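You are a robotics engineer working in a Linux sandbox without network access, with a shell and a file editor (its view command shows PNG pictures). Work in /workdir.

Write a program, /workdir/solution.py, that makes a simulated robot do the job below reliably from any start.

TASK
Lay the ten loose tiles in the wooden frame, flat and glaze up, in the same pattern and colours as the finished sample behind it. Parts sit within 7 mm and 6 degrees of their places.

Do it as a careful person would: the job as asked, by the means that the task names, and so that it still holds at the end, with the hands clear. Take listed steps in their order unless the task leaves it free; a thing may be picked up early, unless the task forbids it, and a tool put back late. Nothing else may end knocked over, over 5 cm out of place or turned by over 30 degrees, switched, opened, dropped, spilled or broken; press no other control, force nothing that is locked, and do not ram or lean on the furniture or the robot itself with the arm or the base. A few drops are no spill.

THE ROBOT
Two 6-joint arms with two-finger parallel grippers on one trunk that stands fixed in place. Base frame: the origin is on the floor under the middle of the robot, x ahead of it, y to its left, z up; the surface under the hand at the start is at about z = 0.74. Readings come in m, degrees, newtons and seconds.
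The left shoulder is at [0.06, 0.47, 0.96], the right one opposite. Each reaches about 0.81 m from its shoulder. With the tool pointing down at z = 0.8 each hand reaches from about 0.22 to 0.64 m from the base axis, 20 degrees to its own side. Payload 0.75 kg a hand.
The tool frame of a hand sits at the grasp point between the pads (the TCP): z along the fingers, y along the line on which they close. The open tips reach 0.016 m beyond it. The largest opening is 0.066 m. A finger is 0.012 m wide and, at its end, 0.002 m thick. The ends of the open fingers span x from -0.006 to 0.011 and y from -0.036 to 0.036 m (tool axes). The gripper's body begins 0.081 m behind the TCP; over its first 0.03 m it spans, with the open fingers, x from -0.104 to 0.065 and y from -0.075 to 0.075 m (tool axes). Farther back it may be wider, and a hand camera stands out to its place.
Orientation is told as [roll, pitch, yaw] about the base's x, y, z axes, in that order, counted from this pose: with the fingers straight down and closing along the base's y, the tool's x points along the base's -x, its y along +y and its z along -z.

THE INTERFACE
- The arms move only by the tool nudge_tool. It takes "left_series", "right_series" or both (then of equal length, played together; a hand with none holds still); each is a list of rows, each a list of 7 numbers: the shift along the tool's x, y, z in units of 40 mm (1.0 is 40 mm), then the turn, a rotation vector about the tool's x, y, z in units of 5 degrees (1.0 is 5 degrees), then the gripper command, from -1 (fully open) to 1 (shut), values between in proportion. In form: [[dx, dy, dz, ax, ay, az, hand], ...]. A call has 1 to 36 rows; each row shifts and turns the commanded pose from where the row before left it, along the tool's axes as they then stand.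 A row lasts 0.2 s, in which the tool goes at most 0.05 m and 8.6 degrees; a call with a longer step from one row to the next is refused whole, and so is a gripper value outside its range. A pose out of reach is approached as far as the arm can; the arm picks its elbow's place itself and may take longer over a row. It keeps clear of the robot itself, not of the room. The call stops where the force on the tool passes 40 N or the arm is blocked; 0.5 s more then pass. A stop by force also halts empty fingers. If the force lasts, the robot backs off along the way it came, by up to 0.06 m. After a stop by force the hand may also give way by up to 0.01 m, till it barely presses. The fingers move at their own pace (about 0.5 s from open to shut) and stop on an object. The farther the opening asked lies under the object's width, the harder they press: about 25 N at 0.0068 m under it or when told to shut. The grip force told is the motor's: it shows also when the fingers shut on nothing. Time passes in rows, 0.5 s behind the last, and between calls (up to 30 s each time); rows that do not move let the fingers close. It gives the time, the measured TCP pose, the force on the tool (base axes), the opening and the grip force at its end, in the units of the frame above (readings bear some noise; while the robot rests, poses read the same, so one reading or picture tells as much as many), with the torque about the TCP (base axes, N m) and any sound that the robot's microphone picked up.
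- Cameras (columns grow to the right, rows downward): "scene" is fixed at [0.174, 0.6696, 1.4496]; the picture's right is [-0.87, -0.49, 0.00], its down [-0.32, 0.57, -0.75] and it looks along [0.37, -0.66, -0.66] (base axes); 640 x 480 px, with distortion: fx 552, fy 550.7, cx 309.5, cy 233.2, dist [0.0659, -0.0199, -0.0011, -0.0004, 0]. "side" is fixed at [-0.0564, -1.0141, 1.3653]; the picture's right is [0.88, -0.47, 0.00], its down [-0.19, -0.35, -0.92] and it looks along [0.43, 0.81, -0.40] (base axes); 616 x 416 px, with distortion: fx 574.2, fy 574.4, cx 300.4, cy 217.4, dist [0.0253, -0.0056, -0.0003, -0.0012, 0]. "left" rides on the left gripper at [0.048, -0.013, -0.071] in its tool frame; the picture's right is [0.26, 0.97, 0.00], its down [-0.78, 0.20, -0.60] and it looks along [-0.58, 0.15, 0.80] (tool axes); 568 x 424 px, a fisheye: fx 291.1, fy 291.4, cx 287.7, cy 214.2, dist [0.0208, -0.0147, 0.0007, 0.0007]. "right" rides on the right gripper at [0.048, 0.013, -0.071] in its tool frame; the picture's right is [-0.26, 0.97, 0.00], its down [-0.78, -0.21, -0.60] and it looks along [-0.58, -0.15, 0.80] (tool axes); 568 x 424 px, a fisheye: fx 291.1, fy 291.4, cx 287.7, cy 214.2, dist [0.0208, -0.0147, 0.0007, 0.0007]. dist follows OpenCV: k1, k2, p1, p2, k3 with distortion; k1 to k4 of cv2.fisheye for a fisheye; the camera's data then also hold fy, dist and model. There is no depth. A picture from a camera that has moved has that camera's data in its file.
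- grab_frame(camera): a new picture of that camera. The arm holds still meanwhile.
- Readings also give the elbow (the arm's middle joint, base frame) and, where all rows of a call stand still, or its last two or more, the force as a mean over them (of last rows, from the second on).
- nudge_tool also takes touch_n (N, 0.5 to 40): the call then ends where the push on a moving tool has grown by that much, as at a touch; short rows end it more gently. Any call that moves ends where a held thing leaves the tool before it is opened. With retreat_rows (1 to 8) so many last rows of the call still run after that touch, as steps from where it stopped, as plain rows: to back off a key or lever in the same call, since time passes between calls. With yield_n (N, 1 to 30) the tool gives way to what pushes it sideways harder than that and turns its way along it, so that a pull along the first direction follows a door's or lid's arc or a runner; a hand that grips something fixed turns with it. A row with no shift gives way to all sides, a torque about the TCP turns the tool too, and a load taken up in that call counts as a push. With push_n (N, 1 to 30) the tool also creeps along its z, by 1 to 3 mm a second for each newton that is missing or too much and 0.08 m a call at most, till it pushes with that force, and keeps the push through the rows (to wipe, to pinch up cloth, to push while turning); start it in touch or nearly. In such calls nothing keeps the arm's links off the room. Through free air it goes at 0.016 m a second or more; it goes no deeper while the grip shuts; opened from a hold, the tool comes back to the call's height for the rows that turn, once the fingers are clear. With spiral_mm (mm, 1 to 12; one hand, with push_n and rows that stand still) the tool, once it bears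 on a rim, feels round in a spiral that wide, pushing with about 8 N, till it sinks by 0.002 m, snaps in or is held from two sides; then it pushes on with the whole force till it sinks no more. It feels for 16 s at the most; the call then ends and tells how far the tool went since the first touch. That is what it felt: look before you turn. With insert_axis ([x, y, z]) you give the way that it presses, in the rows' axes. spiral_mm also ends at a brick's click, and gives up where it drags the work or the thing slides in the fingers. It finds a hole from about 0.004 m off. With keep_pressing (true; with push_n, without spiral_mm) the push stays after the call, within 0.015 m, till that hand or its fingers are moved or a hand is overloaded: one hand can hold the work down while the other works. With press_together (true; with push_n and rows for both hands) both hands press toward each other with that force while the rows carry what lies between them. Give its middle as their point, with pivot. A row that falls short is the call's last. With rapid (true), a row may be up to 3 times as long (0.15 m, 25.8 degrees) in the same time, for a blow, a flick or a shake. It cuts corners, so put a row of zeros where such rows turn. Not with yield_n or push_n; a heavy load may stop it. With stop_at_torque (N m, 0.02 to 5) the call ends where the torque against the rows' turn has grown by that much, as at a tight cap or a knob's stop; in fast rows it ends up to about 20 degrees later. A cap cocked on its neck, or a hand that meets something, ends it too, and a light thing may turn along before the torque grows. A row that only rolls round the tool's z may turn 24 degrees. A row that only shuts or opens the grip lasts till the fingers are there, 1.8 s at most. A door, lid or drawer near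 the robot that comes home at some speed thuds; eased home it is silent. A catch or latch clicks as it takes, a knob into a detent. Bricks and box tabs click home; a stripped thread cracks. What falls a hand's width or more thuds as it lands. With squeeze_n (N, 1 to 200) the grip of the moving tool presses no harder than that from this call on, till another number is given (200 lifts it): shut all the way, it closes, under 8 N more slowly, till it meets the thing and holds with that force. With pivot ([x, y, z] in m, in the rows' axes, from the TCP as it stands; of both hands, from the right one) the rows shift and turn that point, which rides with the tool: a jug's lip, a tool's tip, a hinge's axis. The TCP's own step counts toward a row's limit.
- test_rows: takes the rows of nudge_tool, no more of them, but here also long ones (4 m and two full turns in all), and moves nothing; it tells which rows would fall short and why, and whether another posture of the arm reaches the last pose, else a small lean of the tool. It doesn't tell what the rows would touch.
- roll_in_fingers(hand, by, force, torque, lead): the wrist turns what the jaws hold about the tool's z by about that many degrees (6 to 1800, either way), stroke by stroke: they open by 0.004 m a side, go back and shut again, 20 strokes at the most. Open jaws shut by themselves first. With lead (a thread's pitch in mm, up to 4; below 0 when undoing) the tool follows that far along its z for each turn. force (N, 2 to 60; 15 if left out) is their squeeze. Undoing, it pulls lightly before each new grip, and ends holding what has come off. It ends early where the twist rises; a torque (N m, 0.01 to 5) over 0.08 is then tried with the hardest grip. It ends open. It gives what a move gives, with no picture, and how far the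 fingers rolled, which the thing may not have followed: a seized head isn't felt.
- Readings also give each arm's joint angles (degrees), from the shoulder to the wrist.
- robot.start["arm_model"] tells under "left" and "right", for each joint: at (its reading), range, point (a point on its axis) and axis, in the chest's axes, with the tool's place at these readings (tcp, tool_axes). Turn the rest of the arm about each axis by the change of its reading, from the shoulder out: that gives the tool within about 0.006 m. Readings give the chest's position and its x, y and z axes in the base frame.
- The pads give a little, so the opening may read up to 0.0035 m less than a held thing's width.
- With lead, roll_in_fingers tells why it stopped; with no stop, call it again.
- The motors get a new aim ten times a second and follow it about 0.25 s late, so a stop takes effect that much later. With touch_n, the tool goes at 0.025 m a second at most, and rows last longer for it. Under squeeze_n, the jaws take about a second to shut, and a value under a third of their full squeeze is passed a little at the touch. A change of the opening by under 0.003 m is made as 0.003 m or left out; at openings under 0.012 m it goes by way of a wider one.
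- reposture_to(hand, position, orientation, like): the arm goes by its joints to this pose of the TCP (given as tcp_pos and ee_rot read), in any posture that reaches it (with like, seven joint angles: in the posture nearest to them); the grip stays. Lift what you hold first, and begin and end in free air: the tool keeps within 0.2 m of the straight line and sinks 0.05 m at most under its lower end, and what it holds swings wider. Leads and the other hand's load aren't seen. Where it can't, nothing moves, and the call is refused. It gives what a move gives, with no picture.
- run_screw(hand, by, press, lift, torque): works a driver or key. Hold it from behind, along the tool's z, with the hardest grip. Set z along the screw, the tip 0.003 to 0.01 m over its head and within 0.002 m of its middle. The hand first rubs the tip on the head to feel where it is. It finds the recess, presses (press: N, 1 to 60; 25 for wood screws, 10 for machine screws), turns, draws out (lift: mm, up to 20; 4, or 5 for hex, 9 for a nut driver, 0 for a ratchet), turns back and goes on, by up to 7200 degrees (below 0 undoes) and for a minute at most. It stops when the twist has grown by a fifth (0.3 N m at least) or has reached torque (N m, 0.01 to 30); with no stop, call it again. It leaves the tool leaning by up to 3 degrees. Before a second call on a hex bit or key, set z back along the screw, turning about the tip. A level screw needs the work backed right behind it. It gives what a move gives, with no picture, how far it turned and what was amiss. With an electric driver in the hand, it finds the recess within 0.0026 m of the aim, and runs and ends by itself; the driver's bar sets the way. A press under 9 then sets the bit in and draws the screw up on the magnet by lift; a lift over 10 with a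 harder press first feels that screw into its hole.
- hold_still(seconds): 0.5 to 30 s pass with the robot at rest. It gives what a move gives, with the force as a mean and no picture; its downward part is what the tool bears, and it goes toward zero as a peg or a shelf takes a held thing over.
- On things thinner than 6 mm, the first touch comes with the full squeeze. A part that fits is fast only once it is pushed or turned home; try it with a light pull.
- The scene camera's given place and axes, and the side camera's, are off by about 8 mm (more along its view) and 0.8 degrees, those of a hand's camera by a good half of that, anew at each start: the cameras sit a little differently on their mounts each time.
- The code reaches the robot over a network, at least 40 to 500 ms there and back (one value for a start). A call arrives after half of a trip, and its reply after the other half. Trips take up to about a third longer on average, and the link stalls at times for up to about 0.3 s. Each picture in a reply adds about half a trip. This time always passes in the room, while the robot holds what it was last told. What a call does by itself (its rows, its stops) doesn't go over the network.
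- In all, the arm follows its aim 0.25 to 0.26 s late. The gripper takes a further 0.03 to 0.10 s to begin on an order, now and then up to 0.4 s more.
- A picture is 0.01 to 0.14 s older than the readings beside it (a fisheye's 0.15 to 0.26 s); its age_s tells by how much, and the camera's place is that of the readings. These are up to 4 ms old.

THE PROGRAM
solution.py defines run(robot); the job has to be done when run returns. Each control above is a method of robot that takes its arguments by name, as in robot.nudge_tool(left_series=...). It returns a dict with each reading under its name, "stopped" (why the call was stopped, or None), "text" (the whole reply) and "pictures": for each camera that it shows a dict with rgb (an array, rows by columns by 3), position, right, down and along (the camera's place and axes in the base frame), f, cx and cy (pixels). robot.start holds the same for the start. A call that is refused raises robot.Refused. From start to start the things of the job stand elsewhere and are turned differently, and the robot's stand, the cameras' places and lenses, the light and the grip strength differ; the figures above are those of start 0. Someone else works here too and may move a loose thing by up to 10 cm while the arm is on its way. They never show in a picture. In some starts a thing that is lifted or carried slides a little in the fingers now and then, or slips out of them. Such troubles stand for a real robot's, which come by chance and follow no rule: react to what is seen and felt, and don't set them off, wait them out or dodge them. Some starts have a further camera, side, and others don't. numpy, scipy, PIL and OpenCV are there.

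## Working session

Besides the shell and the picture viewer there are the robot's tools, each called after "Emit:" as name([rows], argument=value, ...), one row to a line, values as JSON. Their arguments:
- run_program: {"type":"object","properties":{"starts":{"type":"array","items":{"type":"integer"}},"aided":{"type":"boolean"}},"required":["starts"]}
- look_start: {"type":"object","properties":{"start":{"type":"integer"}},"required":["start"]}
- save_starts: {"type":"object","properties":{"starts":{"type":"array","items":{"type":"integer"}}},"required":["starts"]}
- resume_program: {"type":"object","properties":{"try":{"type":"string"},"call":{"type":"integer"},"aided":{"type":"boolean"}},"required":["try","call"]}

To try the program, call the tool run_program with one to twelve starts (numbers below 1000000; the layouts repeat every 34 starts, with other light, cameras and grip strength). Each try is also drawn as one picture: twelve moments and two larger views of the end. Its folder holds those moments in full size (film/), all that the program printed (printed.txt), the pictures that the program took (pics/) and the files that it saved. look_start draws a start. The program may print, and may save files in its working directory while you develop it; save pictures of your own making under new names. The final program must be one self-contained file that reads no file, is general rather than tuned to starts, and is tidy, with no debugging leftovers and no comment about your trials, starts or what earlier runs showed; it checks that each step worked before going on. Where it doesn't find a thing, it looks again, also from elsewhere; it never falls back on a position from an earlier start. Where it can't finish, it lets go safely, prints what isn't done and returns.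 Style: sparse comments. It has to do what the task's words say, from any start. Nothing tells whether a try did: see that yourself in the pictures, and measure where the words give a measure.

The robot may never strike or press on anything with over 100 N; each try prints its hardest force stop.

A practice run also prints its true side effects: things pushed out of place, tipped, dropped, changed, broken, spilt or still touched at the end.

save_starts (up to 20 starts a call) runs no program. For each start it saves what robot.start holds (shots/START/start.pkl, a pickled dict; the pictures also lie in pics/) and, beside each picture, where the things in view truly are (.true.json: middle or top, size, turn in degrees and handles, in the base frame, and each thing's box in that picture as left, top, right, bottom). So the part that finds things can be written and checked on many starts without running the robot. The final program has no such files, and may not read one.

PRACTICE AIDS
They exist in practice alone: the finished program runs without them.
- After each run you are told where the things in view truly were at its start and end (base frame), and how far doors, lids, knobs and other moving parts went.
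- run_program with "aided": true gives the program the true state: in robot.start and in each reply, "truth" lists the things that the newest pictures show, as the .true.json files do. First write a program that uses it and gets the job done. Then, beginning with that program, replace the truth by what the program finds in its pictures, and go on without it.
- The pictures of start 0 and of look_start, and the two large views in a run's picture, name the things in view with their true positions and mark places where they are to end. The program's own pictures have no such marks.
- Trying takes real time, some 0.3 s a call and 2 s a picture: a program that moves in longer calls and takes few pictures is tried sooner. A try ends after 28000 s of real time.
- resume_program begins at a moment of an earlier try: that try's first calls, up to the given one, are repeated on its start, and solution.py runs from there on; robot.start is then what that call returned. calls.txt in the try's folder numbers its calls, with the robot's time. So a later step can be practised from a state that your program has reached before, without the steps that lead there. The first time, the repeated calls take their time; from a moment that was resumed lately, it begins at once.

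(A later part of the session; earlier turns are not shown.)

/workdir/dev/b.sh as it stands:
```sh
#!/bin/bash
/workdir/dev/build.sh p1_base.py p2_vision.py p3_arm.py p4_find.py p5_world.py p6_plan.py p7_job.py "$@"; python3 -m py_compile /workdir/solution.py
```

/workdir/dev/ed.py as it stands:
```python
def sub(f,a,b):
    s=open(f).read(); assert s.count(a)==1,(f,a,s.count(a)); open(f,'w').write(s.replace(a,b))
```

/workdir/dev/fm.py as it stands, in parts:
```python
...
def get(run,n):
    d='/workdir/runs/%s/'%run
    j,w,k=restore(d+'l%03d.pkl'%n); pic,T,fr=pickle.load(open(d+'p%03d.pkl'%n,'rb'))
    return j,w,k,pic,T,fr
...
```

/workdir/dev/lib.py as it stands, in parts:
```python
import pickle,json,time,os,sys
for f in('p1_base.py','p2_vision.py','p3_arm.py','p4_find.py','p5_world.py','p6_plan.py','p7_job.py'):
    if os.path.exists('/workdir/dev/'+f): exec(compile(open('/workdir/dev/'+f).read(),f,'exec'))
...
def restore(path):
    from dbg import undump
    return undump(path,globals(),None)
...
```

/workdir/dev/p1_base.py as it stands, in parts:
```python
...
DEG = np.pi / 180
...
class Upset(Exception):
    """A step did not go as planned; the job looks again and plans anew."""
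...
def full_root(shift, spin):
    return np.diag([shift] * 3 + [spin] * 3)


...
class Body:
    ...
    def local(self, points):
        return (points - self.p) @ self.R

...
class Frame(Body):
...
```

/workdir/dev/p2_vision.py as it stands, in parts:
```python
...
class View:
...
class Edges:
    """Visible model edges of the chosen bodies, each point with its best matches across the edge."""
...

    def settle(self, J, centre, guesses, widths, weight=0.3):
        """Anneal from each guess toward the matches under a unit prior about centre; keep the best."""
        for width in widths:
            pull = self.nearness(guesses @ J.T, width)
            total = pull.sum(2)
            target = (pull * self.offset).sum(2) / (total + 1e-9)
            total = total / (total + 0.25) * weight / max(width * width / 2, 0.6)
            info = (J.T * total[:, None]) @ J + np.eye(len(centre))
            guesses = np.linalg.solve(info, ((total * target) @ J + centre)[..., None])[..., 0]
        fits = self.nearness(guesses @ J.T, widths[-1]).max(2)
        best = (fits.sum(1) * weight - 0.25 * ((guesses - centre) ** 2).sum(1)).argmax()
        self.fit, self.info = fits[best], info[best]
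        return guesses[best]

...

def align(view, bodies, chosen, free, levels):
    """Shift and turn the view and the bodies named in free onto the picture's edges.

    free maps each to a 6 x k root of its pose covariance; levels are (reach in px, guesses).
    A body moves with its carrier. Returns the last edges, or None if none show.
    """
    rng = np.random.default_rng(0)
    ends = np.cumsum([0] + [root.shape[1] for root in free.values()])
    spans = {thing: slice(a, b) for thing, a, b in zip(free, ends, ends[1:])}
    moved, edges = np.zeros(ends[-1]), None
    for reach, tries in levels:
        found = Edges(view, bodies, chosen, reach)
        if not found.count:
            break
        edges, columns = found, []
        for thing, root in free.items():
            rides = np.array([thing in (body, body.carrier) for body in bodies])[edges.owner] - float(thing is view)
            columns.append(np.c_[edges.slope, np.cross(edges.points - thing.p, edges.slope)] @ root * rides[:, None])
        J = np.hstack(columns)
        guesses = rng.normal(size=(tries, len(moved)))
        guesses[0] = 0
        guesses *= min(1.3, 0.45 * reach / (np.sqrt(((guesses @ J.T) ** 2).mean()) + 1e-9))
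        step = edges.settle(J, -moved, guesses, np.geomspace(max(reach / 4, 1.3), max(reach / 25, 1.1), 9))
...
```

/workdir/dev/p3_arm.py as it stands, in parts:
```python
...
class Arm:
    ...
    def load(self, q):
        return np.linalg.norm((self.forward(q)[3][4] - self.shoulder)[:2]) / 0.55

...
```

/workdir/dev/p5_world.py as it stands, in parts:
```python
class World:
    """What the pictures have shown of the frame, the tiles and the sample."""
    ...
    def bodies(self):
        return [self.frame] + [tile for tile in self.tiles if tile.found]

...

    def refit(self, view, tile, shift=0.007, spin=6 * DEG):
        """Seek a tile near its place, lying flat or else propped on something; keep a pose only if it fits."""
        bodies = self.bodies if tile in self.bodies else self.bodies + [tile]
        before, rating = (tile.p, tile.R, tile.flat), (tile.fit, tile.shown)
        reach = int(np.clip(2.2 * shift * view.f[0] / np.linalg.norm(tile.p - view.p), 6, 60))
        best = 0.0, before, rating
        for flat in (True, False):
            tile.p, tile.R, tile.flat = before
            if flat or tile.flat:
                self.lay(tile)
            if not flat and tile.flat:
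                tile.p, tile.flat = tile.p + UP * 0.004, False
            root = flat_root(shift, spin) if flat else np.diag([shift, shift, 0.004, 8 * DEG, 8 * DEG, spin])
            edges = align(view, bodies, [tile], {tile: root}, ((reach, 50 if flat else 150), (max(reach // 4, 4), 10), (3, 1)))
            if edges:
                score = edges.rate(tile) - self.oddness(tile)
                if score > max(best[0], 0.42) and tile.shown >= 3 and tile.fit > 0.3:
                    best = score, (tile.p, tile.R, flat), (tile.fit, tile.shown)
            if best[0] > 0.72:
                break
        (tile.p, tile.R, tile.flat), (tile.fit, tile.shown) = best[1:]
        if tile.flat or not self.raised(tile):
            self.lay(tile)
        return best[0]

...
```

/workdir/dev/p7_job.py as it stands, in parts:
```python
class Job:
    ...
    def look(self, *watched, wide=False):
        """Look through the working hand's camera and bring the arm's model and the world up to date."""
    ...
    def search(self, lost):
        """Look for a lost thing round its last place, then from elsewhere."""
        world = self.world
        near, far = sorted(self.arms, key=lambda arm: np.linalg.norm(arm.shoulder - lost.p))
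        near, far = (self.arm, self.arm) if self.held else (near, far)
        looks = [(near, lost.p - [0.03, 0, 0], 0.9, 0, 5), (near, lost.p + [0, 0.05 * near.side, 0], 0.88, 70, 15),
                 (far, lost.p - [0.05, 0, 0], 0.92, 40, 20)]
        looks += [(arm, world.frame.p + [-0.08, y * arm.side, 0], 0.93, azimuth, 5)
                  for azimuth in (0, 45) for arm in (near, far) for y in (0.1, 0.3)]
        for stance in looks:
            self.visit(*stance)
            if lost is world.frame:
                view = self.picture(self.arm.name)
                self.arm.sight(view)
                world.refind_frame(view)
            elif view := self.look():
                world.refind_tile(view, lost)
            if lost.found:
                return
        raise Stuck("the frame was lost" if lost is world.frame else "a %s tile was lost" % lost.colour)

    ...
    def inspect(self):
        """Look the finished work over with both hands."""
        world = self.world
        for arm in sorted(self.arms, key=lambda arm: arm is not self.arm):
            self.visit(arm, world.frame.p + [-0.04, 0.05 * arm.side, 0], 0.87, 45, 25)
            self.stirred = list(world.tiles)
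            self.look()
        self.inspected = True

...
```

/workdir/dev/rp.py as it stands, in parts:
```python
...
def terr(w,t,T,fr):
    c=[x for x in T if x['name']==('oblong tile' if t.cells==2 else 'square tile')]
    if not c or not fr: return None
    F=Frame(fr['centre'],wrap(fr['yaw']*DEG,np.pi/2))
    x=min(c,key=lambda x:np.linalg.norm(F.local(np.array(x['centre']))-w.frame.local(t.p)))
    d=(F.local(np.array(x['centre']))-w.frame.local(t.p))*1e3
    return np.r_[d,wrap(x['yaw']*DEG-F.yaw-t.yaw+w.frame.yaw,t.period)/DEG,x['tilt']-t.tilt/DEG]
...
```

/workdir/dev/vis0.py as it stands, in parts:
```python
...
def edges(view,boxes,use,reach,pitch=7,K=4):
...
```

```bash
cd /workdir/dev && cat pf.py pf2.py o_prop.py; grep -h "PROP\| t[4-9])\| t1[0-9])" /workdir/runs/020_start{29,31,32}/log.txt | cut -c1-210 | head -70
```

```text
"""flat vs propped scores over replayed looks"""
from sq import *
import sq
REC=[]; CUR={}
def hyp(W,view,tile,root,flat,levels):
    keep=tile.p,tile.R,tile.flat,tile.fit,tile.shown,tile.carrier
    if flat or tile.flat: W.lay(tile)
    if not flat and keep[2]: tile.p=tile.p+UP*0.004; tile.flat=False
    e=align(view,W.bodies,[tile],{tile:root},levels); out=None
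    if e:
        s=e.rate(tile); sh=tile.shown; fit=tile.fit
        if flat: W.lay(tile)
        out=dict(s=s,fit=fit,shown=sh,low=tile.place(tile.corners)[:,2].min()-FLOOR_Z,high=tile.place(tile.corners)[:,2].max()-FLOOR_Z-THICK,wall=clearance(tile.place(tile.rim)-UP*0.02,W.walls(tile,tile.p[2]-THICK/2)),sup=W.support(tile),raised=W.raised(tile),tilt=tile.tilt/DEG,e=terr(W,tile,*CUR['T']))
    tile.p,tile.R,tile.flat,tile.fit,tile.shown,tile.carrier=keep
    return out
def hinged(W,view,tile,shift,spin,levels):
    keep=tile.p,tile.R,tile.flat,tile.fit,tile.shown,tile.carrier; outs=[]
    for k in range(4):
        tile.p,tile.R=keep[:2]; W.lay(tile); tile.flat=False
        n=heading(k*np.pi/2); arm=tile.R@(n*tile.half); axis=np.cross(tile.R@n,UP); a=0.008/(2*np.linalg.norm(arm))
        tile.p,tile.R=tile.p+UP*0.004,turn(axis*a)@tile.R
        root=np.c_[np.diag([shift,shift,0.0005,0.5*DEG,0.5*DEG,spin]),np.r_[UP*0.004,axis*a]*0.2]
        e=align(view,W.bodies,[tile],{tile:root},levels)
        if e:
            s=e.rate(tile)
            outs.append(dict(s=s,fit=tile.fit,shown=tile.shown,low=tile.place(tile.corners)[:,2].min()-FLOOR_Z,high=tile.place(tile.corners)[:,2].max()-FLOOR_Z-THICK,sup=W.support(tile),
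               over=clearance(tile.place(tile.rim[tile.rim@n>(tile.rim@n).max()-1e-6])-UP*0.03,W.walls(tile,FLOOR_Z)),raised=W.raised(tile),tilt=tile.tilt/DEG,e=terr(W,tile,*CUR['T'])))
    tile.p,tile.R,tile.flat,tile.fit,tile.shown,tile.carrier=keep
    return outs
_refit=World.refit; _get=sq.get
def get2(run,n):
    r=_get(run,n); CUR.update(T=r[4:],run=run,n=n); return r
sq.get=get2
def refit(W,view,tile,shift=0.007,spin=6*DEG):
    if tile in W.bodies and shift==0.007 and np.abs(W.frame.local(tile.p)[:2]).max()<0.12 and CUR['T'][0]:
        reach=int(np.clip(2.2*shift*view.f[0]/np.linalg.norm(tile.p-view.p),6,60)); lv=lambda k:((reach,k),(max(reach//4,4),10),(3,1))
        e=terr(W,tile,*CUR['T'])
        if e is not None and np.abs(e[:2]).max()<20:
          REC.append(dict(run=CUR['run'],n=CUR['n'],col=tile.colour,was=tile.flat,true=e[4]+tile.tilt/DEG,z=e[2]+W.frame.local(tile.p)[2]*1e3,h=view.p[2]-tile.p[2],
            f=hyp(W,view,tile,flat_root(shift,spin),True,lv(50)),g=hinged(W,view,tile,shift,spin,lv(30)),
            p=hyp(W,view,tile,np.diag([shift,shift,0.004,8*DEG,8*DEG,spin]),False,lv(150))))
    return _refit(W,view,tile,shift,spin)
World.refit=refit
def job(run):
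    REC.clear(); seq(run); return list(REC)
if __name__=='__main__':
    runs=[r.split('/')[-1] for g in sys.argv[1:] for r in sorted(glob.glob('/workdir/runs/'+g)) if r.split('/')[-1]!='016_start12']
    with mp.Pool(2) as P: R=sum(P.map(job,runs,1),[])
    pickle.dump(R,open('pf.pkl','wb')); print(len(R))
import pickle,numpy as np
np.set_printoptions(precision=1,suppress=True,linewidth=200)
R=[r for r in pickle.load(open('pf.pkl','rb')) if r['f'] and r['g'] and r['p']]
fs=lambda h:h['s']-min(40*max(-h['wall']-0.003,0),0.15)
ps=lambda h:h['s']-40*max(abs(h['sup'])-0.003,0)-0.1*(not h['raised'])
p2=lambda h:ps(h)-40*max(min(h['low']-0.0015,0.006-h['low']),0)
hs=lambda h:h['s']-40*max(h['over']-0.0005,0)
best=lambda r:max(r['g'],key=hs)
P=[r for r in R if r['true']>1.5]; F=[r for r in R if r['true']<=1.5 and abs(r['z']-5)<1]
def show(t,r): print(t,r['run'][1:3]+r['run'][9:],r['n'],r['col'][0],int(r['was']),'t%.0f'%r['true'],'h%.0f'%(r['h']*1e3),'f %.2f w%.0f p %.2f lo%.1f hi%.1f'%(fs(r['f']),r['f']['wall']*1e3,ps(r['p']),r['p']['low']*1e3,r['p']['high']*1e3),'H %.2f ov%.1f'%(hs(best(r)),best(r)['over']*1e3),best(r)['e'])
for r in P:
    if min(p2(r['p']),hs(best(r)))-fs(r['f'])<0.2: show('P',r)
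for nm,fn in(('p',lambda r:ps(r['p'])*r['p']['raised']),('p2',lambda r:p2(r['p'])*r['p']['raised']),('hinge',lambda r:hs(best(r)))):
    print(nm,[(th,sum(fs(r['f'])<0.85 and fn(r)-th>max(fs(r['f']),0.42) for r in F),sum(fn(r)-th>max(fs(r['f']),0.42) for r in P)) for th in(0,0.04,0.08,0.12,0.16)].__repr__().replace('np.int64',''))
for r in F:
    if fs(r['f'])<0.85 and max(r['p']['raised']*ps(r['p'])-0.03,hs(best(r)))-0.06>max(fs(r['f']),0.42): show('F',r)
_berth, _snug, _set = Planner.berth, Planner.snug, Job.set_down
BAD = {'slot': None, 'seen': [], 'rng': np.random.default_rng(5)}
def berth(self, slot):
    b, room = _berth(self, slot)
    return (b + BAD['off'], room) if BAD['slot'] is slot else (b, room)
def snug(self, arm, slot, landing, hold):
    return landing if BAD['slot'] is slot else _snug(self, arm, slot, landing, hold)
def set_down(self, slot):
    plan, w = self.plan, self.world
    l = plan.landing(self.arm, self.held, self.hold, plan.spots(slot), self.arm.pose()[1], 0.0015)
    if slot in BAD['seen'] or not l.lined or l.cost > 0.9:
        return _set(self, slot)
    b = _berth(plan, slot)[0]; opts = []
    for k in range(4):
        way = heading(k * np.pi / 2)
        for d in np.arange(0.002, 0.014, 0.0005):
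            if clearance(b + way * d + slot.tile.rim @ about_z(w.frame.yaw + slot.yaw).T - UP * 0.02, w.walls(slot.tile, FLOOR_Z)) < -0.0025:
                opts.append(way * d); break
    BAD['seen'].append(slot)
    if not opts: return _set(self, slot)
    BAD['slot'], BAD['off'] = slot, opts[BAD['rng'].integers(len(opts))]
    self.robot.log('BAD', BAD['off'] * 1e3)
    try: _set(self, slot)
    finally: BAD['slot'] = None
    self.inspect(); self.inspected = False
Planner.berth, Planner.snug, Job.set_down = berth, snug, set_down
[49 80s]   look l fit 0.70 tip [75.9, 81.1, 11.8] Y1#8(75.4,81.4,10.8 y89.0 t4.0 fit0.66/8) true+(0.6,-0.4,-0.8 y0.0 t4)
[52 84s]   look l fit 0.72 tip [72.5, 81.3, 37.9] Y1#8(75.5,81.2,8.9 y89.1 t9.2 PROP fit0.47/20) true+(-0.5,-0.2,0.1 y-0.1 t9)
   [5.3 1.2] Y1#8(76.3,81.9,8.2 y88.8 t8.7 PROP fit0.82/16) true+(-1.3,-0.9,0.8 y0.2 t9) 
[57 100s] PUSH left Y1#8(76.3,81.9,8.2 y88.8 t8.7 PROP fit0.82/16) true+(-1.3,-0.9,0.8 y0.2 t9) az-6 lean37 cost 0.69 dir-91 len11.0 at [24.29, 0.01, 0.35]
[60 111s]   look l fit 0.74 tip [75.7, 115.0, 37.3] Y1#8(76.1,81.8,8.7 y88.7 t8.2 PROP fit0.51/35) true+(-1.1,-0.8,0.3 y0.3 t9)
[63 114s]   look l fit 0.67 tip [78.0, 115.2, 12.5] Y1#8(76.6,81.6,8.6 y88.6 t8.2 PROP fit0.41/29) true+(-1.6,-0.6,0.4 y0.4 t9)
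[136 204s]   look l fit 0.81 tip [-7.9, 84.1, 37.4] W2#3(-5.5,80.8,8.8 y179.4 t8.5 PROP fit0.87/24) true+(0.5,-0.8,0.2 y-0.4 t8)
   [6.5 1.5] W2#3(-4.2,82.4,7.2 y178.5 t9.3 PROP fit0.87/19) true+(-0.8,-2.4,1.8 y0.5 t8) 
[141 218s] PUSH left W2#3(-4.2,82.4,7.2 y178.5 t9.3 PROP fit0.87/19) true+(-0.8,-2.4,1.8 y0.5 t8) az-35 lean14 cost 0.53 dir-91 len12.3 at [0.06, -24.25, 0.36]
[144 229s]   look l fit 0.79 tip [-8.1, 120.6, 38.9] W2#3(-4.6,79.2,5.0 y179.5 t0.0 fit0.96/27) true+(-0.4,0.8,4.0 y-0.5 t8)
[164 263s]   -> W2#4(-16.7,-117.8,11.4 y88.7 t1.3 PROP fit0.74/39) true+(-0.3,0.8,0.6 y0.3 t0)
[164 263s] PICK right W2#4(-16.7,-117.8,11.4 y88.7 t1.3 PROP fit0.74/39) true+(-0.3,0.8,0.6 y0.3 t0) az87 lean28 cost 2.75 pt [-13.6, 0.0, 0.0] open 66.0
[166 270s]   look r fit 0.70 tip [-16.3, -131.8, 39.8] W2#4(-16.9,-117.6,11.8 y89.1 t0.7 PROP fit0.75/49) true+(-0.1,0.6,0.2 y-0.1 t0)
[171 274s]   look r fit 0.67 tip [-16.4, -132.2, 9.4] W2#4(-16.6,-117.5,11.7 y89.2 t0.4 PROP fit0.56/45) true+(-0.4,0.5,0.3 y-0.2 t0)
[174 277s]   look r fit 0.67 tip [-14.9, -129.7, 14.4] W2#4(-16.4,-117.5,11.7 y89.2 t0.4 PROP fit0.56/49) true+(-0.6,0.5,0.3 y-0.2 t0)
[177 279s]   look r fit 0.66 tip [-16.3, -131.5, 10.0] W2#4(-16.3,-117.5,11.7 y89.3 t0.4 PROP fit0.55/46) true+(-0.7,0.5,0.3 y-0.3 t0)
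[180 283s]   look r fit 0.71 tip [-16.5, -133.0, 34.0] W2#4(-16.4,-118.4,36.1 y89.3 t1.3 PROP fit0.89/37) true+(-0.6,0.4,-0.1 y-0.3 t1)
[182 286s]   look r fit 0.78 tip [-32.9, -44.9, 37.7] W2#4(-33.1,-30.0,39.8 y90.3 t0.6 PROP fit0.72/33) true+(0.1,0.0,-0.8 y-0.3 t0)
[186 289s]   look r fit 0.71 tip [-29.8, -46.0, 14.3] W2#4(-29.7,-31.2,15.6 y89.8 t1.2 PROP fit0.97/37) true+(-0.3,0.2,0.4 y0.2 t1)
[189 292s]   look r fit 0.72 tip [-27.3, -43.5, 20.0] W2#4(-27.3,-28.8,21.5 y89.8 t1.0 PROP fit0.95/27) true+(0.3,-0.2,0.5 y0.2 t1)
[192 294s]   look r fit 0.72 tip [-29.0, -44.4, 19.3] W2#4(-29.0,-29.7,20.7 y90.0 t1.0 PROP fit0.96/27) true+(0.0,-0.3,0.3 y-0.0 t1)
[195 297s]   look r fit 0.72 tip [-29.1, -45.0, 4.8] W2#4(-29.0,-30.3,6.1 y90.0 t1.4 PROP fit0.99/37) true+(-0.0,-0.7,-0.1 y0.0 t1)
[198 300s]   look r fit 0.71 tip [-30.1, -45.4, 4.9] W2#4(-30.0,-30.7,6.3 y90.0 t1.6 PROP fit0.99/37) true+(0.0,-0.3,0.7 y0.0 t2)
[226 340s]   look l fit 0.85 tip [31.1, 20.2, 7.4] W2#4(56.0,20.2,9.0 y-180.1 t3.8 fit0.78/15) true+(-1.0,-0.2,-0.0 y0.1 t4)
[229 345s]   look l fit 0.83 tip [30.7, 20.0, 37.4] W2#4(55.8,19.4,8.3 y-180.0 t4.5 PROP fit0.77/37) true+(-0.8,-0.4,0.7 y0.0 t4)
   [6.5 1. ] W2#3(-4.4,81.9,7.7 y179.0 t9.0 PROP fit0.82/20) true+(-0.6,-1.9,1.3 y0.0 t8) 
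   [7.6 0.3] W2#4(56.5,20.4,7.5 y179.7 t4.6 PROP fit0.96/14) true+(-1.5,-1.4,1.5 y0.3 t4) 
[234 359s] PICK left W2#3(-4.4,81.9,7.7 y179.0 t9.0 PROP fit0.82/20) true+(-0.6,-1.9,1.3 y0.0 t8) az14 lean30 cost 0.28 pt [0.0, 0.0, 1.05] open 57.0
[237 371s]   look l fit 0.82 tip [-4.4, 84.3, 37.1] W2#3(-4.5,81.0,8.2 y179.3 t8.8 PROP fit0.93/15) true+(-0.5,-1.0,0.8 y-0.3 t8)
[241 374s]   look l fit 0.72 tip [-4.9, 79.4, 9.0] W2#3(-4.9,80.7,8.5 y179.4 t8.8 PROP fit0.68/45) true+(-0.1,-0.7,0.5 y-0.4 t8)
[244 378s]   look l fit 0.83 tip [-5.0, 78.7, 37.0] W2#3(-5.0,78.4,36.9 y179.4 t6.1 PROP fit0.82/34) true+(0.0,-0.4,0.1 y-0.4 t6)
[246 380s]   look l fit 0.79 tip [-7.9, 76.7, 37.2] W2#3(-7.9,76.6,37.2 y-179.7 t0.3 PROP fit0.83/34) true+(-0.1,-0.6,-0.2 y-0.3 t0)
[250 383s]   look l fit 0.81 tip [-4.5, 73.2, 21.5] W2#3(-4.6,73.0,21.3 y-180.0 t0.0 PROP fit0.93/34) true+(0.6,-0.0,-0.3 y-0.0 t0)
[253 386s]   look l fit 0.81 tip [-5.1, 73.8, 19.4] W2#3(-5.1,73.6,19.2 y-180.2 t0.1 PROP fit0.92/34) true+(0.1,-0.6,-0.2 y0.2 t0)
[255 388s]   look l fit 0.81 tip [-6.7, 75.8, 18.6] W2#3(-6.7,75.6,18.4 y-179.9 t0.3 PROP fit0.92/34) true+(0.7,-0.6,-0.4 y-0.1 t0)
[258 390s]   look l fit 0.78 tip [-6.0, 75.2, 7.8] W2#3(-6.0,75.0,7.6 y-179.8 t0.7 PROP fit0.90/34) true+(0.0,-0.0,-0.6 y-0.2 t1)
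[260 392s]   look l fit 0.78 tip [-2.1, 78.8, 8.2] W2#3(-2.1,78.6,8.1 y-179.5 t0.7 PROP fit0.91/34) true+(0.1,-0.6,-0.1 y-0.5 t1)
[263 395s] PUSH right W2#4(56.1,19.4,8.2 y-179.8 t4.9 PROP fit0.89/21) true+(-1.1,-0.4,0.8 y-0.2 t4) az42 lean47 cost 0.93 dir90 len3.3 at [0.39, 24.93, 0.32]
[266 407s]   look r fit 0.70 tip [53.8, -15.9, 36.3] W2#4(55.3,19.7,8.5 y179.4 t4.2 PROP fit0.81/28) true+(-0.3,-0.7,0.5 y0.6 t4)
[271 412s]   look r fit 0.78 tip [53.2, -16.9, 6.6] W2#4(55.9,20.7,8.2 y-179.9 t3.8 PROP fit0.87/18) true+(-0.9,-1.7,0.8 y-0.1 t4)
[275 416s]   look r fit 0.69 tip [58.2, -9.8, 37.0] W2#4(55.7,24.0,8.5 y-178.9 t4.4 PROP fit0.80/28) true+(0.3,-0.0,0.5 y0.9 t4)
[275 416s] PICK left W2#4(55.7,24.0,8.5 y-178.9 t4.4 PROP fit0.80/28) true+(0.3,-0.0,0.5 y0.9 t4) az0 lean45 cost 1.99 pt [13.6, -0.0, 2.1] open 57.0
[278 429s]   look l fit 0.78 tip [41.9, 22.0, 37.5] W2#4(55.9,23.8,8.6 y-178.0 t4.5 PROP fit0.81/44) true+(0.1,0.2,0.4 y0.0 t4)
[284 435s]   look l fit 0.73 tip [41.6, 21.0, 10.3] W2#4(56.4,23.8,8.6 y-177.7 t4.2 PROP fit0.64/29) true+(-0.4,0.2,0.4 y-0.3 t4)
[287 438s]   look l fit 0.71 tip [42.0, 21.1, 36.9] W2#4(57.4,21.7,35.8 y-176.7 t4.9 PROP fit0.58/27) true+(-1.4,0.3,0.2 y-0.3 t5)
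[289 440s]   look l fit 0.73 tip [31.8, 18.6, 39.7] W2#4(47.2,18.2,37.1 y179.7 t0.1 PROP fit0.66/28) true+(-1.2,0.8,-0.1 y-0.7 t0)
[293 444s]   look l fit 0.76 tip [34.0, 19.8, 22.9] W2#4(49.3,19.5,20.4 y179.9 t0.1 PROP fit0.84/21) true+(-1.3,0.5,0.6 y-0.9 t0)
[296 447s]   look l fit 0.80 tip [31.7, 22.2, 8.7] W2#4(46.7,22.0,6.1 y180.0 t0.9 PROP fit0.97/26) true+(-0.7,1.0,-0.1 y0.0 t1)
[299 450s]   look l fit 0.74 tip [38.2, 24.9, 13.1] W2#4(53.4,24.8,10.6 y-179.4 t0.3 PROP fit0.88/17) true+(-1.4,0.2,0.4 y-0.6 t0)
[364 533s]   look r fit 0.78 tip [-43.0, -352.9, 38.7] Y1#5(-41.8,-353.1,39.1 y84.1 t4.1 fit0.68/8) true+(-3.2,2.1,-0.1 y-0.1 t4)
[379 550s]   look r fit 0.68 tip [72.0, -82.4, 38.9] Y1#5(74.8,-81.6,7.9 y90.5 t8.4 PROP fit0.56/20) true+(-1.8,0.6,1.1 y-0.5 t9)
   [6.3 0.7] Y1#5(73.6,-81.1,8.2 y90.7 t8.8 PROP fit0.76/16) true+(-0.6,0.1,0.8 y-0.7 t9) 
[384 566s] PUSH right Y1#5(73.6,-81.1,8.2 y90.7 t8.8 PROP fit0.76/16) true+(-0.6,0.1,0.8 y-0.7 t9) az34 lean47 cost 0.7 dir91 len7.9 at [-24.28, 0.0, 0.36]
[387 577s]   look r fit 0.60 tip [73.5, -114.4, 39.6] Y1#5(73.6,-80.4,8.3 y89.9 t8.6 PROP fit0.50/35) true+(-0.6,-0.6,0.7 y0.1 t9)
[392 582s]   look r fit 0.58 tip [70.9, -114.5, 11.5] Y1#5(74.2,-79.3,8.1 y91.5 t8.4 PROP fit0.49/17) true+(-1.2,-1.7,0.9 y-1.5 t9)
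[471 684s]   look l fit 0.75 tip [-33.3, 6.5, 9.7] G2#7(-33.4,6.2,10.1 y90.3 t6.0 fit0.54/34) true+(0.4,0.8,-0.1 y-0.3 t6)
[474 686s]   look l fit 0.77 tip [-31.6, 5.3, 9.3] G2#7(-30.6,4.9,13.4 y91.8 t0.7 fit0.61/15) true+(-1.4,1.1,-3.4 y-1.8 t6)
[477 689s]   look l fit 0.76 tip [-32.4, 6.8, 9.6] G2#7(-31.1,6.7,13.9 y92.3 t0.8 fit0.68/25) true+(-1.9,1.3,-3.9 y-2.3 t6)
[480 693s]   look l fit 0.83 tip [-31.4, 7.2, 40.6] G2#7(-32.2,7.0,9.0 y90.0 t5.4 PROP fit0.76/21) true+(-0.8,1.0,1.0 y0.0 t6)
   [10.8  0.4] G2#7(-32.0,8.2,8.8 y90.4 t5.8 PROP fit0.72/23) true+(-1.0,-0.2,1.2 y-0.4 t6) 
[485 707s] PUSH left G2#7(-32.0,8.2,8.8 y90.4 t5.8 PROP fit0.72/23) true+(-1.0,-0.2,1.2 y-0.4 t6) az-41 lean14 cost 0.61 dir-89 len14.5 at [50.5, 0.1, 0.3]
[488 718s]   look l fit 0.70 tip [-38.1, 74.0, 37.5] G2#7(-31.5,5.8,7.7 y90.0 t4.8 PROP fit0.60/26) true+(-1.5,2.2,2.3 y0.0 t6)
[494 724s]   look l fit 0.64 tip [-38.2, 69.0, 12.0] G2#7(-31.5,5.2,7.5 y89.7 t4.6 PROP fit0.65/9) true+(-1.5,2.8,2.5 y0.3 t6)
[541 778s]   look l fit 0.70 tip [-79.7, 238.3, 37.6] G2#9(-79.8,237.6,36.9 y93.0 t3.8 fit0.54/34) true+(-0.2,-1.6,0.1 y-0.0 t4)
[554 793s]   look l fit 0.83 tip [-76.7, 55.7, 40.7] G2#9(-77.7,56.4,8.1 y89.7 t4.3 PROP fit0.77/17) true+(0.7,-0.4,0.9 y0.3 t4)
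   [6.3 0.1] G2#9(-77.9,56.9,8.9 y89.9 t4.5 PROP fit0.85/27) true+(0.9,-0.9,0.1 y0.1 t4) 
[559 808s] PUSH left G2#9(-77.9,56.9,8.9 y89.9 t4.5 PROP fit0.85/27) true+(0.9,-0.9,0.1 y0.1 t4) az-40 lean14 cost 0.52 dir-89 len12.0 at [50.6, 0.0, 0.3]
[562 818s]   look l fit 0.74 tip [-85.5, 120.7, 39.0] G2#9(-77.2,55.6,7.3 y89.2 t3.6 PROP fit0.71/24) true+(0.2,0.4,1.7 y0.8 t4)
[567 823s]   look l fit 0.68 tip [-82.5, 120.4, 10.9] G2#9(-76.8,55.7,7.3 y89.2 t3.4 PROP fit0.80/6) true+(-0.2,0.3,1.7 y0.8 t4)
[580 841s]   look l fit 0.80 tip [-43.1, 353.1, 38.8] B1#2(-43.3,352.9,37.8 y4.9 t4.1 fit0.89/17) true+(-0.7,-1.9,0.2 y0.1 t4)
```

```bash
cd /workdir/dev && cat sq.py; time python3 pf.py '020_start29' '020_start31' '020_start32' && cat > pf3.py <<'E'
import pickle,numpy as np
np.set_printoptions(precision=1,suppress=True,linewidth=200)
R=[r for r in pickle.load(open('pf.pkl','rb')) if r['f'] and r['p']]
fs=lambda h:h['s']-40*np.clip(-h['wall']-0.003,0,0.003)
ps=lambda h:h['s']-0.08-40*max(abs(h['sup'])-0.003,min(h['low']-0.0015,0.006-h['low']),0)-0.1*(not h['raised'])
P=[r for r in R if r['true']>1.5]; F=[r for r in R if r['true']<=1.5 and abs(r['z']-5)<1]
dec=lambda r: fs(r['f'])<=0.72 and ps(r['p'])>max(fs(r['f']),0.42) and r['p']['raised']
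def show(t,r): print(t,r['run'][1:3]+r['run'][9:],r['n'],r['col'][0],int(r['was']),'t%.0f'%r['true'],'h%.0f'%(r['h']*1e3),'f %.2f w%.1f p %.2f lo%.1f hi%.1f'%(fs(r['f']),r['f']['wall']*1e3,ps(r['p']),r['p']['low']*1e3,r['p']['high']*1e3),r['f']['e'],'PROP' if dec(r) else 'flat')
print(len(P),len(F),sum(map(dec,P)),sum(map(dec,F)))
for r in P:
    if not dec(r) or ps(r['p'])-fs(r['f'])<0.1: show('P',r)
for r in F:
    if dec(r): show('F',r)
print('flat score pct of F',np.percentile([fs(r['f']) for r in F],(1,5,10,25,50))*100,'of P',np.percentile([fs(r['f']) for r in P],(50,75,90,95,100))*100)
print('wall F',np.percentile([r['f']['wall']*1e3 for r in F],(1,5,10,25,50)),'P',np.percentile([r['f']['wall']*1e3 for r in P],(25,50,75,90,100)))
E
python3 pf3.py
```

```text
"""sequential replay of looks: sq.py TAG RUNGLOB..."""
from rp import *
def seq(run):
    out=[]; last=None
    for f in sorted(glob.glob('/workdir/runs/%s/l[0-9]*.pkl'%run)):
        n=int(f[-7:-4])
        if not os.path.exists(f.replace('/l','/p')): continue
        j,w,k,pic,T,fr=get(run,n)
        if not j.plan: continue
        W=j.world; W.frame.parts=Frame(np.zeros(3),0).parts
        if hasattr(World,'upgrade'): W.upgrade()
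        was=[t.found for t in W.tiles]; heldi=W.tiles.index(j.held) if j.held else None
        if last:
            o,owas,oheld,ofw=last; tip0=j.arm.tip; F0=W.frame.p.copy()
            for a,b in zip(j.arms,o.arms):
                a.error=b.error; tr=np.abs(a.q-b.q).max()
                a.doubt=b.doubt+np.diag(a.PLAY**2)*(min(1,0.15+tr/(20*DEG)) if tr>0.05*DEG else 0)
            O=o.world; W.frame.p,W.frame.R,W.frame.missed=O.frame.p,O.frame.R,O.frame.missed; W.frame.found=True
            d=j.arm.tip-tip0
            for i,(t,u) in enumerate(zip(W.tiles,O.tiles)):
                if t is j.held:
                    if oheld==i: j.hold=o.hold
                    elif u.found: p,R,_=j.arm.pose(); p=o.arm.pose()[0]; R=o.arm.pose()[1]; j.hold=(R.T@(u.p-p)*[1,0,1],R.T@u.R)
                elif oheld==i or t in j.stirred and len(j.stirred)==1 and j.arm.gap<0.01: t.p=t.p+d*LEVEL
                elif not t.found: pass
                elif not owas[i] or not u.found: t.p=t.p+(W.frame.p-F0)*LEVEL
                else: t.p,t.R,t.flat,t.missed=u.p,u.R,u.flat,u.missed; t.carrier=W.frame if u.carrier is O.frame else None
        j.picture=lambda c:View(pic)
        t0=time.process_time(); up=''; v=None
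        try: v=j.look(*w,**k)
        except Upset as e: up=str(e)
        last=j,was,heldi,None
        lost=[i for i,(t,x) in enumerate(zip(W.tiles,was)) if x and not t.found]
        ts=[j.held] if j.held else list(w) or (W.tiles if j.arm.tip[2]>0.85 and all(t.carrier is W.frame for t in W.tiles) else [])
        for t in ts:
            e=terr(W,t,T,fr)
            out.append(dict(run=run,n=n,held=t is j.held,e=e,fit=t.fit,shown=t.shown,loc=W.frame.local(t.p),up=up,cpu=time.process_time()-t0,col=t.colour,cells=t.cells,insp=not w and not j.held))
        out.append(dict(run=run,n=n,held=None,e=None,lost=lost,nofit=v is None and not up,up=up,fm=W.frame.missed))
    return out
if __name__=='__main__':
    TAG=sys.argv[1]
    runs=[r.split('/')[-1] for g in sys.argv[2:] for r in sorted(glob.glob('/workdir/runs/'+g)) if r.split('/')[-1]!='016_start12']
    with mp.Pool(2) as P: R=sum(P.map(seq,runs,1),[])
    pickle.dump(R,open('rp_%s.pkl'%TAG,'wb'))
    for nm,sel in(('held',lambda r:r['held']),('lying',lambda r:not r['held'] and not r['insp']),('insp',lambda r:r['insp'])):
        S=[r for r in R if r['e'] is not None and sel(r) and np.abs(r['loc'][:2]).max()<0.12 and not r['up']]
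        if not S: continue
        E=np.array([r['e'] for r in S]); d=np.linalg.norm(E[:,:2],axis=1)
        print(nm,len(S),'rms',np.sqrt((np.clip(E,-8,8)**2).mean(0)),'xy pct50/90/99',np.percentile(d,(50,90,99)),'>2.5:',(d>2.5).sum(),'tilt>3:',(abs(E[:,4])>3).sum(),'fit %.2f'%np.mean([r['fit'] for r in S]),'cpu %.2f'%np.mean([r['cpu'] for r in S]))
    X=[r for r in R if r['held'] is None]; g=lambda k:' '.join('%s:%d'%(r['run'][1:3]+r['run'][9:].rjust(3,'_'),r['n']) for r in X if r[k])
    for k in('up','lost','nofit','fm'): print(k,sum(bool(r[k]) for r in X),g(k)[:600])
543
105 437 88 0
P 2029 138 w 0 t8 h159 f 0.78 w-2.3 p 0.90 lo0.9 hi7.0 [-3.5 -1.8  4.  -0.5  8. ] flat
P 2029 231 w 0 t8 h160 f 0.77 w-1.2 p 0.90 lo1.2 hi7.0 [-5.1 -0.6  4.  -0.5  8. ] flat
P 2029 482 g 0 t6 h158 f 0.47 w-4.4 p 0.56 lo-1.0 hi10.2 [-2.7  2.   5.   1.1  6. ] PROP
P 2029 556 g 0 t4 h157 f 0.96 w-3.0 p 0.88 lo-0.6 hi6.8 [ 0.6 -0.3  4.   1.5  4. ] flat
P 2029 693 w 0 t8 h157 f 0.86 w-1.6 p 0.89 lo-0.7 hi6.4 [-4.7  2.4  3.  -0.1  8. ] flat
P 2031 184 w 0 t4 h159 f 0.76 w-1.7 p 0.88 lo-2.0 hi6.7 [ 0.3 -1.4  4.  -2.2  4. ] flat
P 2031 417 y 0 t9 h159 f 0.48 w-2.6 p 0.55 lo0.2 hi7.6 [-5.5 -0.7  4.  -2.8  9. ] PROP
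P 2031 516 g 0 t6 h153 f 0.51 w-2.8 p 0.52 lo-0.6 hi12.9 [-3.   1.   5.   1.6  6. ] PROP
P 2031 586 g 0 t4 h152 f 0.85 w-3.6 p 0.79 lo-0.8 hi7.1 [0.4 0.1 4.  1.2 4. ] flat
P 2031 682 w 0 t9 h158 f 0.81 w-1.3 p 0.91 lo0.2 hi7.5 [-3.5  0.2  4.   0.   9. ] flat
P 2031 692 w 1 t9 h161 f 0.85 w-1.1 p 0.91 lo-0.9 hi7.1 [-3.1 -0.1  4.  -0.2  9. ] flat
P 2032 50 y 1 t8 h71 f 0.20 w-5.6 p 0.39 lo-0.1 hi7.5 [-4.2 -2.2  4.   6.2  8. ] flat
P 2032 95 w 0 t9 h157 f 0.85 w-2.6 p 0.90 lo0.3 hi7.4 [-4.7 -1.2  4.  -0.7  9. ] flat
P 2032 196 w 0 t4 h157 f 0.76 w-2.6 p 0.91 lo-2.0 hi5.8 [-1.  -1.6  4.   1.1  4. ] flat
P 2032 199 w 1 t4 h160 f 0.77 w-1.9 p 0.89 lo-1.5 hi6.5 [ 0.  -1.2  4.  -2.   4. ] flat
P 2032 444 g 0 t6 h158 f 0.48 w-4.1 p 0.56 lo-1.2 hi9.6 [-2.2  0.   5.   1.9  6. ] PROP
P 2032 507 g 0 t4 h156 f 0.88 w-3.8 p 0.82 lo-0.9 hi7.3 [-0.3 -2.2  4.   1.2  4. ] flat
P 2032 547 g 1 t4 h161 f 0.99 w-2.2 p 0.89 lo2.2 hi5.4 [-0.3 -0.6  4.   1.   4. ] flat
P 2032 631 w 0 t9 h155 f 0.80 w-1.0 p 0.91 lo-0.1 hi8.0 [-2.8 -0.2  4.   0.8  9. ] flat
P 2032 641 w 1 t9 h161 f 0.83 w-1.5 p 0.91 lo-0.5 hi7.8 [-3.2  0.2  4.   0.8  9. ] flat
P 2032 651 w 1 t9 h162 f 0.84 w-1.7 p 0.91 lo-1.1 hi7.1 [-2.6  0.4  4.   0.8  9. ] flat
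flat score pct of F [54.9 61.9 64.9 72.  80. ] of P [50.4 61.2 79.2 84.8 98.7]
wall F [-9.3 -3.7 -1.7 -0.8 -0.2] P [-4.7 -3.5 -1.6 -1.1 46.2]
real	1m20.450s
user	1m59.780s
sys	0m0.421s
```

```bash
cd /workdir/dev && cat > tmp_e.py <<'E'
from ed import sub
sub('p2_vision.py','''    def settle(self, J, centre''','''    def join(self, other):
        """Take in the points of another view."""
        for name in ("points", "ways", "owner", "slope", "offset", "score") if other.count else ():
            setattr(self, name, np.concatenate([getattr(edges, name) for edges in (self, other) if edges.count]))
        self.count += other.count

    def settle(self, J, centre''')
sub('p2_vision.py','def align(view, bodies, chosen, free, levels):','def align(view, bodies, chosen, free, levels, also=None):')
sub('p2_vision.py','''    A body moves with its carrier. Returns the last edges, or None if none show.''','''    A body moves with its carrier, and also may be a second view. Returns the last edges, or None if none show.''')
sub('p2_vision.py','''        found = Edges(view, bodies, chosen, reach)
''','''        found = Edges(view, bodies, chosen, reach)
        if also:
            found.join(Edges(also, bodies, chosen, reach))
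''')
sub('p5_world.py','def refit(self, view, tile, shift=0.007, spin=6 * DEG):','def refit(self, view, tile, shift=0.007, spin=6 * DEG, also=None):')
sub('p5_world.py','(max(reach // 4, 4), 10), (3, 1)))','(max(reach // 4, 4), 10), (3, 1)), also)')
sub('p5_world.py','            if best[0] > 0.72:','            if best[0] > 0.72 and not also:')
E
python3 tmp_e.py; cat > ins.py <<'E'
"""stereo inspection replay"""
from rp import *
def ins(run):
    out=[]; prev=None
    for f in sorted(glob.glob('/workdir/runs/%s/l[0-9]*.pkl'%run)):
        n=int(f[-7:-4])
        if not os.path.exists(f.replace('/l','/p')): continue
        j,w,k=restore(f)
        if not j.plan or len(j.stirred)<10: prev=None; continue
        j,w,k,pic,T,fr=get(run,n); W=j.world; W.frame.parts=Frame(np.zeros(3),0).parts
        j.picture=lambda c:View(pic)
        try: v=j.look()
        except Upset: v=None
        if prev is None or v is None: prev=v; continue
        a,prev=prev,None
        align(a,W.bodies,W.bodies,{a:full_root(0.001,0.3*DEG)},((5,1),(3,1)))
        for t in W.tiles:
            if np.abs(W.frame.local(t.p)[:2]).max()>0.11 or not t.found: continue
            e0=terr(W,t,T,fr); true=e0[4]+t.tilt/DEG; was=t.flat
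            sc=[]; _o=World.oddness
            def odd(s,tile): r=_o(s,tile); sc.append((tile.flat,r,tile.fit)); return r
            _r=Edges.rate; rs=[]
            def rate(s,b): r=_r(s,b); rs.append(r); return r
            World.oddness=odd; Edges.rate=rate
            s=W.refit(v,t,0.004,3*DEG,a)
            World.oddness=_o; Edges.rate=_r
            out.append(dict(run=run,n=n,col=t.colour,cells=t.cells,true=true,was=was,flat=t.flat,s=s,sc=[r-o[1] for r,o in zip(rs,sc)],e0=e0,e=terr(W,t,T,fr)))
    return out
if __name__=='__main__':
    runs=[r.split('/')[-1] for g in sys.argv[1:] for r in sorted(glob.glob('/workdir/runs/'+g)) if r.split('/')[-1]!='016_start12']
    with mp.Pool(2) as P: R=sum(P.map(ins,runs,1),[])
    P=[r for r in R if r['true']>1.5]; F=[r for r in R if r['true']<=1.5]
    print(len(P),'single',sum(not r['was'] for r in P),'stereo',sum(not r['flat'] for r in P),'| flat',len(F),'single',sum(not r['was'] for r in F),'stereo',sum(not r['flat'] for r in F))
    d=lambda r:r['sc'][1]-r['sc'][0]
    print('margin P',np.sort([d(r) for r in P])); print('margin F',np.sort([d(r) for r in F])[-12:], 'low s',np.sort([r['s'] for r in R])[:10])
    for r in R:
        if (r['true']>1.5)==r['flat']: print(r['run'],r['n'],r['col'],r['cells'],r['true'],np.array(r['sc']),r['e'])
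    for k in('e0','e'): E=np.array([r[k] for r in F]); print(k,np.sqrt((E**2).mean(0)),np.percentile(np.linalg.norm(E[:,:2],axis=1),(50,90,99,100)),np.abs(E[:,3]).max())
E
time python3 ins.py '016_start*' '017_start*' '018_start*' '020_start*'
```

```text
30 single 28 stereo 30 | flat 503 single 3 stereo 0
margin P [0.06 0.08 0.09 0.1  0.11 0.11 0.12 0.12 0.12 0.14 0.14 0.15 0.15 0.15 0.16 0.17 0.18 0.19 0.19 0.19 0.22 0.23 0.23 0.25 0.26 0.27 0.27 0.29 0.37 0.4 ]
margin F [-0.12 -0.12 -0.12 -0.12 -0.1  -0.1  -0.1  -0.09 -0.08 -0.08 -0.08 -0.04] low s [0.53 0.57 0.57 0.58 0.58 0.58 0.58 0.59 0.59 0.59]
e0 [0.59 0.58 0.28 0.38 0.2 ] [0.67 1.27 1.71 2.92] 1.5183529588874338
e [0.55 0.55 0.   0.36 0.  ] [0.65 1.2  1.6  1.64] 1.5040558091707552
real	0m25.667s
user	0m45.241s
sys	0m0.409s
```

```bash
cd /workdir/dev && cat > tmp_e.py <<'E'
from ed import sub
sub('p7_job.py','''        """Look the finished work over with both hands."""
        world = self.world
''','''        """Look the finished work over with both hands; it takes both views to tell a propped tile from a shifted one."""
        world, views = self.world, []
''')
sub('p7_job.py','''            self.look()
        self.inspected = True
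''','''            views.append(self.look())
        if not all(views):
            raise Upset("the work could not be checked")
        align(views[0], world.bodies, world.bodies, {views[0]: full_root(0.001, 0.3 * DEG)}, ((5, 1), (3, 1)))
        for tile in world.bodies[1:]:
            tile.found = bool(world.refit(views[1], tile, 0.004, 3 * DEG, views[0]))
        self.inspected = True
''')
E
python3 tmp_e.py; cat drift.py | head -20; python3 drift.py 020 1
```

```text
"""drift.py 016: when the frame moved"""
import sys,glob,pickle,os,numpy as np
for run in sorted(glob.glob('/workdir/runs/%s_start*'%sys.argv[1]),key=lambda r:int(r.split('start')[-1])):
    L=[l for l in open(run+'/log.txt').read().split('\n') if 'PUSH' in l or 'PICK' in l or 'SET' in l]
    last=None
    for f in sorted(glob.glob(run+'/p*.pkl'),key=lambda f:int(os.path.basename(f)[1:-4])):
        T=pickle.load(open(f,'rb'))[2]; n=int(os.path.basename(f)[1:-4])
        if not T: continue
        c=np.array(T['centre'][:2])*1e3
        if last is None: last=c
        if np.linalg.norm(c-last)>=float(sys.argv[2] if len(sys.argv)>2 else 1.9):
            l=[l for l in L if int(l[1:].split()[0])<n][-1]
            print(run.split('start')[-1],n,np.round(c-last),l.split(' true')[0][:75],l.split(')')[-1][:45]); last=c
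29 685 [ 0. -1.] [667 950s] SET the white tile at row 3, column 4 slot [-52.0, -78.0, 5.0] h [667 950s] SET the white tile at row 3, colum
29 714 [0. 1.] [696 992s] PICK right W2#1(-51.0,-80.4,8.2 y-179.4 t9.1 PROP fit0.99/10)  az-11 lean36 cost 1.44 pt [44.2, -0.0, 1.0] 
32 334 [1. 1.] [332 483s] PUSH right W2#3(52.0,25.8,5.0 y-178.4 t0.0 fit0.76/9)  az43 lean47 cost 0.42 dir91 len4.6 at [19.7,
```

```bash
cd /workdir/dev && ./b.sh && wc /workdir/solution.py && cat ev.py
```

```text
 1835 12238 96780 /workdir/solution.py
"""summary of runs: ev.py 016"""
import sys,glob,re,pickle,os,numpy as np
for run in sorted(glob.glob('/workdir/runs/%s_start*'%sys.argv[1]),key=lambda r:int(r.split('start')[-1])):
    L=open(run+'/log.txt').read().split('\n')
    c=lambda k:sum(k in l for l in L)
    ups={}
    for l in L:
        if 'UPSET' in l: k=l.split('UPSET ')[1][:60]; k=re.sub(r'stopped in row \d+ \(\w+ hand\): ','',l.split('UPSET ')[1])[:28]; ups[k]=ups.get(k,0)+1
    fr=[]
    for f in sorted(glob.glob(run+'/p*.pkl'),key=lambda f:int(os.path.basename(f)[1:-4]))[::-1]:
        T=pickle.load(open(f,'rb'))[2]
        if T: fr=T; break
    print(run.split('/')[-1],'pick',c('PICK'),'push',c('PUSH'),'search',c('SEARCH'),'insp',c('INSPECTED'),'nofit',c('NOFIT'),'frame',fr and (fr['centre'][:2],fr['yaw']),ups)
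```

Emit:
run_program(starts=[33,64])

```text
start 33: the program ran to its end; ended at 549 s after 416 calls; force stops 0; side effects: none; picture: runs/021_start33/film.png
truly, at the start (base frame, m): oblong tile middle [0.465, 0.245, 0.757], turned -87.0 degrees; square tile middle [0.5, 0.36, 0.757], turned -85.0 degrees; oblong tile middle [0.55, -0.225, 0.757], turned -92.0 degrees; oblong tile middle [0.635, 0.245, 0.757], turned -93.0 degrees; oblong tile middle [0.635, -0.225, 0.757], turned -88.0 degrees; oblong tile middle [0.465, -0.225, 0.757], turned -86.0 degrees; oblong tile middle [0.55, 0.245, 0.757], turned -91.0 degrees; square tile middle [0.595, 0.36, 0.757], turned -94.0 degrees; square tile middle [0.595, -0.34, 0.757], turned -87.0 degrees; square tile middle [0.5, -0.34, 0.757], turned -96.0 degrees; wooden frame middle [0.545, 0.01, 0.761], turned -90.0 degrees; tile kit board middle [0.555, 0.01, 0.746], turned -90.0 degrees
truly, at the end (base frame, m): oblong tile middle [0.468, 0.062, 0.769], turned -90.0 degrees; square tile middle [0.468, -0.013, 0.769], turned -90.0 degrees; oblong tile middle [0.597, 0.038, 0.769], turned 0.0 degrees; oblong tile middle [0.547, 0.089, 0.769], turned 0.0 degrees; oblong tile middle [0.572, -0.042, 0.769], turned -90.0 degrees; oblong tile middle [0.493, -0.068, 0.769], turned 0.0 degrees; oblong tile middle [0.521, 0.012, 0.769], turned -89.0 degrees; square tile middle [0.624, 0.089, 0.769], turned -90.0 degrees; square tile middle [0.623, -0.013, 0.769], turned -92.0 degrees; square tile middle [0.623, -0.067, 0.769], turned -90.0 degrees
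All tiles are laid.

start 64: the program ran to its end; ended at 555 s after 381 calls; force stops 0; side effects: none; picture: runs/021_start64/film.png
truly, at the start (base frame, m): oblong tile middle [0.465, 0.195, 0.757], turned -87.0 degrees; square tile middle [0.5, 0.31, 0.757], turned -85.0 degrees; oblong tile middle [0.55, -0.275, 0.757], turned -92.0 degrees; oblong tile middle [0.635, 0.195, 0.757], turned -93.0 degrees; oblong tile middle [0.635, -0.275, 0.757], turned -88.0 degrees; oblong tile middle [0.465, -0.275, 0.757], turned -86.0 degrees; oblong tile middle [0.55, 0.195, 0.757], turned -91.0 degrees; square tile middle [0.595, 0.31, 0.757], turned -94.0 degrees; square tile middle [0.595, -0.39, 0.757], turned -87.0 degrees; square tile middle [0.5, -0.39, 0.757], turned -96.0 degrees; wooden frame middle [0.545, -0.04, 0.761], turned -90.0 degrees; tile kit board middle [0.555, -0.04, 0.746], turned -90.0 degrees
truly, at the end (base frame, m): oblong tile middle [0.469, 0.011, 0.769], turned -90.0 degrees; square tile middle [0.467, -0.068, 0.769], turned -91.0 degrees; oblong tile middle [0.599, -0.017, 0.769], turned 180.0 degrees; oblong tile middle [0.549, 0.035, 0.769], turned 1.0 degrees; oblong tile middle [0.574, -0.093, 0.769], turned -90.0 degrees; oblong tile middle [0.493, -0.12, 0.769], turned 0.0 degrees; oblong tile middle [0.523, -0.043, 0.769], turned -89.0 degrees; square tile middle [0.624, 0.036, 0.769], turned -89.0 degrees; square tile middle [0.624, -0.068, 0.769], turned -90.0 degrees; square tile middle [0.624, -0.12, 0.769], turned -90.0 degrees
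All tiles are laid.
```

```bash
cd /workdir/dev && cp /workdir/solution.py fallback_021.py && cat >> ev.py <<'E'
    NOM={1:[(78,78),(78,-26),(78,-78),(-78,-26)],2:[(52,26,0),(0,78,0),(26,-52,90),(-26,0,90),(-52,-78,0),(-78,52,90)]}
    T=None
    for f in sorted(glob.glob(run+'/p*.pkl'),key=lambda f:int(os.path.basename(f)[1:-4]))[::-1][:2]:
        X=[x for x in pickle.load(open(f,'rb'))[1] or [] if x['name'] in('oblong tile','square tile')]
        if len(X)==10: T=X; break
    if T and fr:
        want=[(-78,52,90),(-78,-26,0),(52,26,0),(0,78,0),(26,-52,90),(-52,-78,0),(-26,0,90),(78,78,0),(78,-26,0),(78,-78,0)]
        col='gbwwgwgyby'; a=np.radians((fr['yaw']+45)%90-45); Q=np.array([[np.cos(a),-np.sin(a)],[np.sin(a),np.cos(a)]]); res=[]
        for x,c in zip(T,col):
            p=(np.array(x['centre'][:2])-fr['centre'][:2])@Q*1e3; per=180 if c in 'gw' else 90
            w=min((w for w,d in zip(want,col) if d==c),key=lambda w:np.linalg.norm(p-w[:2]))
            res.append((np.linalg.norm(p-w[:2]),abs((x['yaw']-np.degrees(a)-w[2]+per/2)%per-per/2),x['tilt'],x['centre'][2]*1e3-769))
        m=np.abs(res).max(0); print('     worst %.1f mm %.0f deg tilt %.0f dz %.0f'%tuple(m),'OK' if m[0]<=7 and m[1]<=6 and m[2]<2 else 'FAIL',L[-2][:60])
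    else: print('     no full truth')
E
./b.sh h1.py o.py; cat o.py
```

```text
(no output)
```

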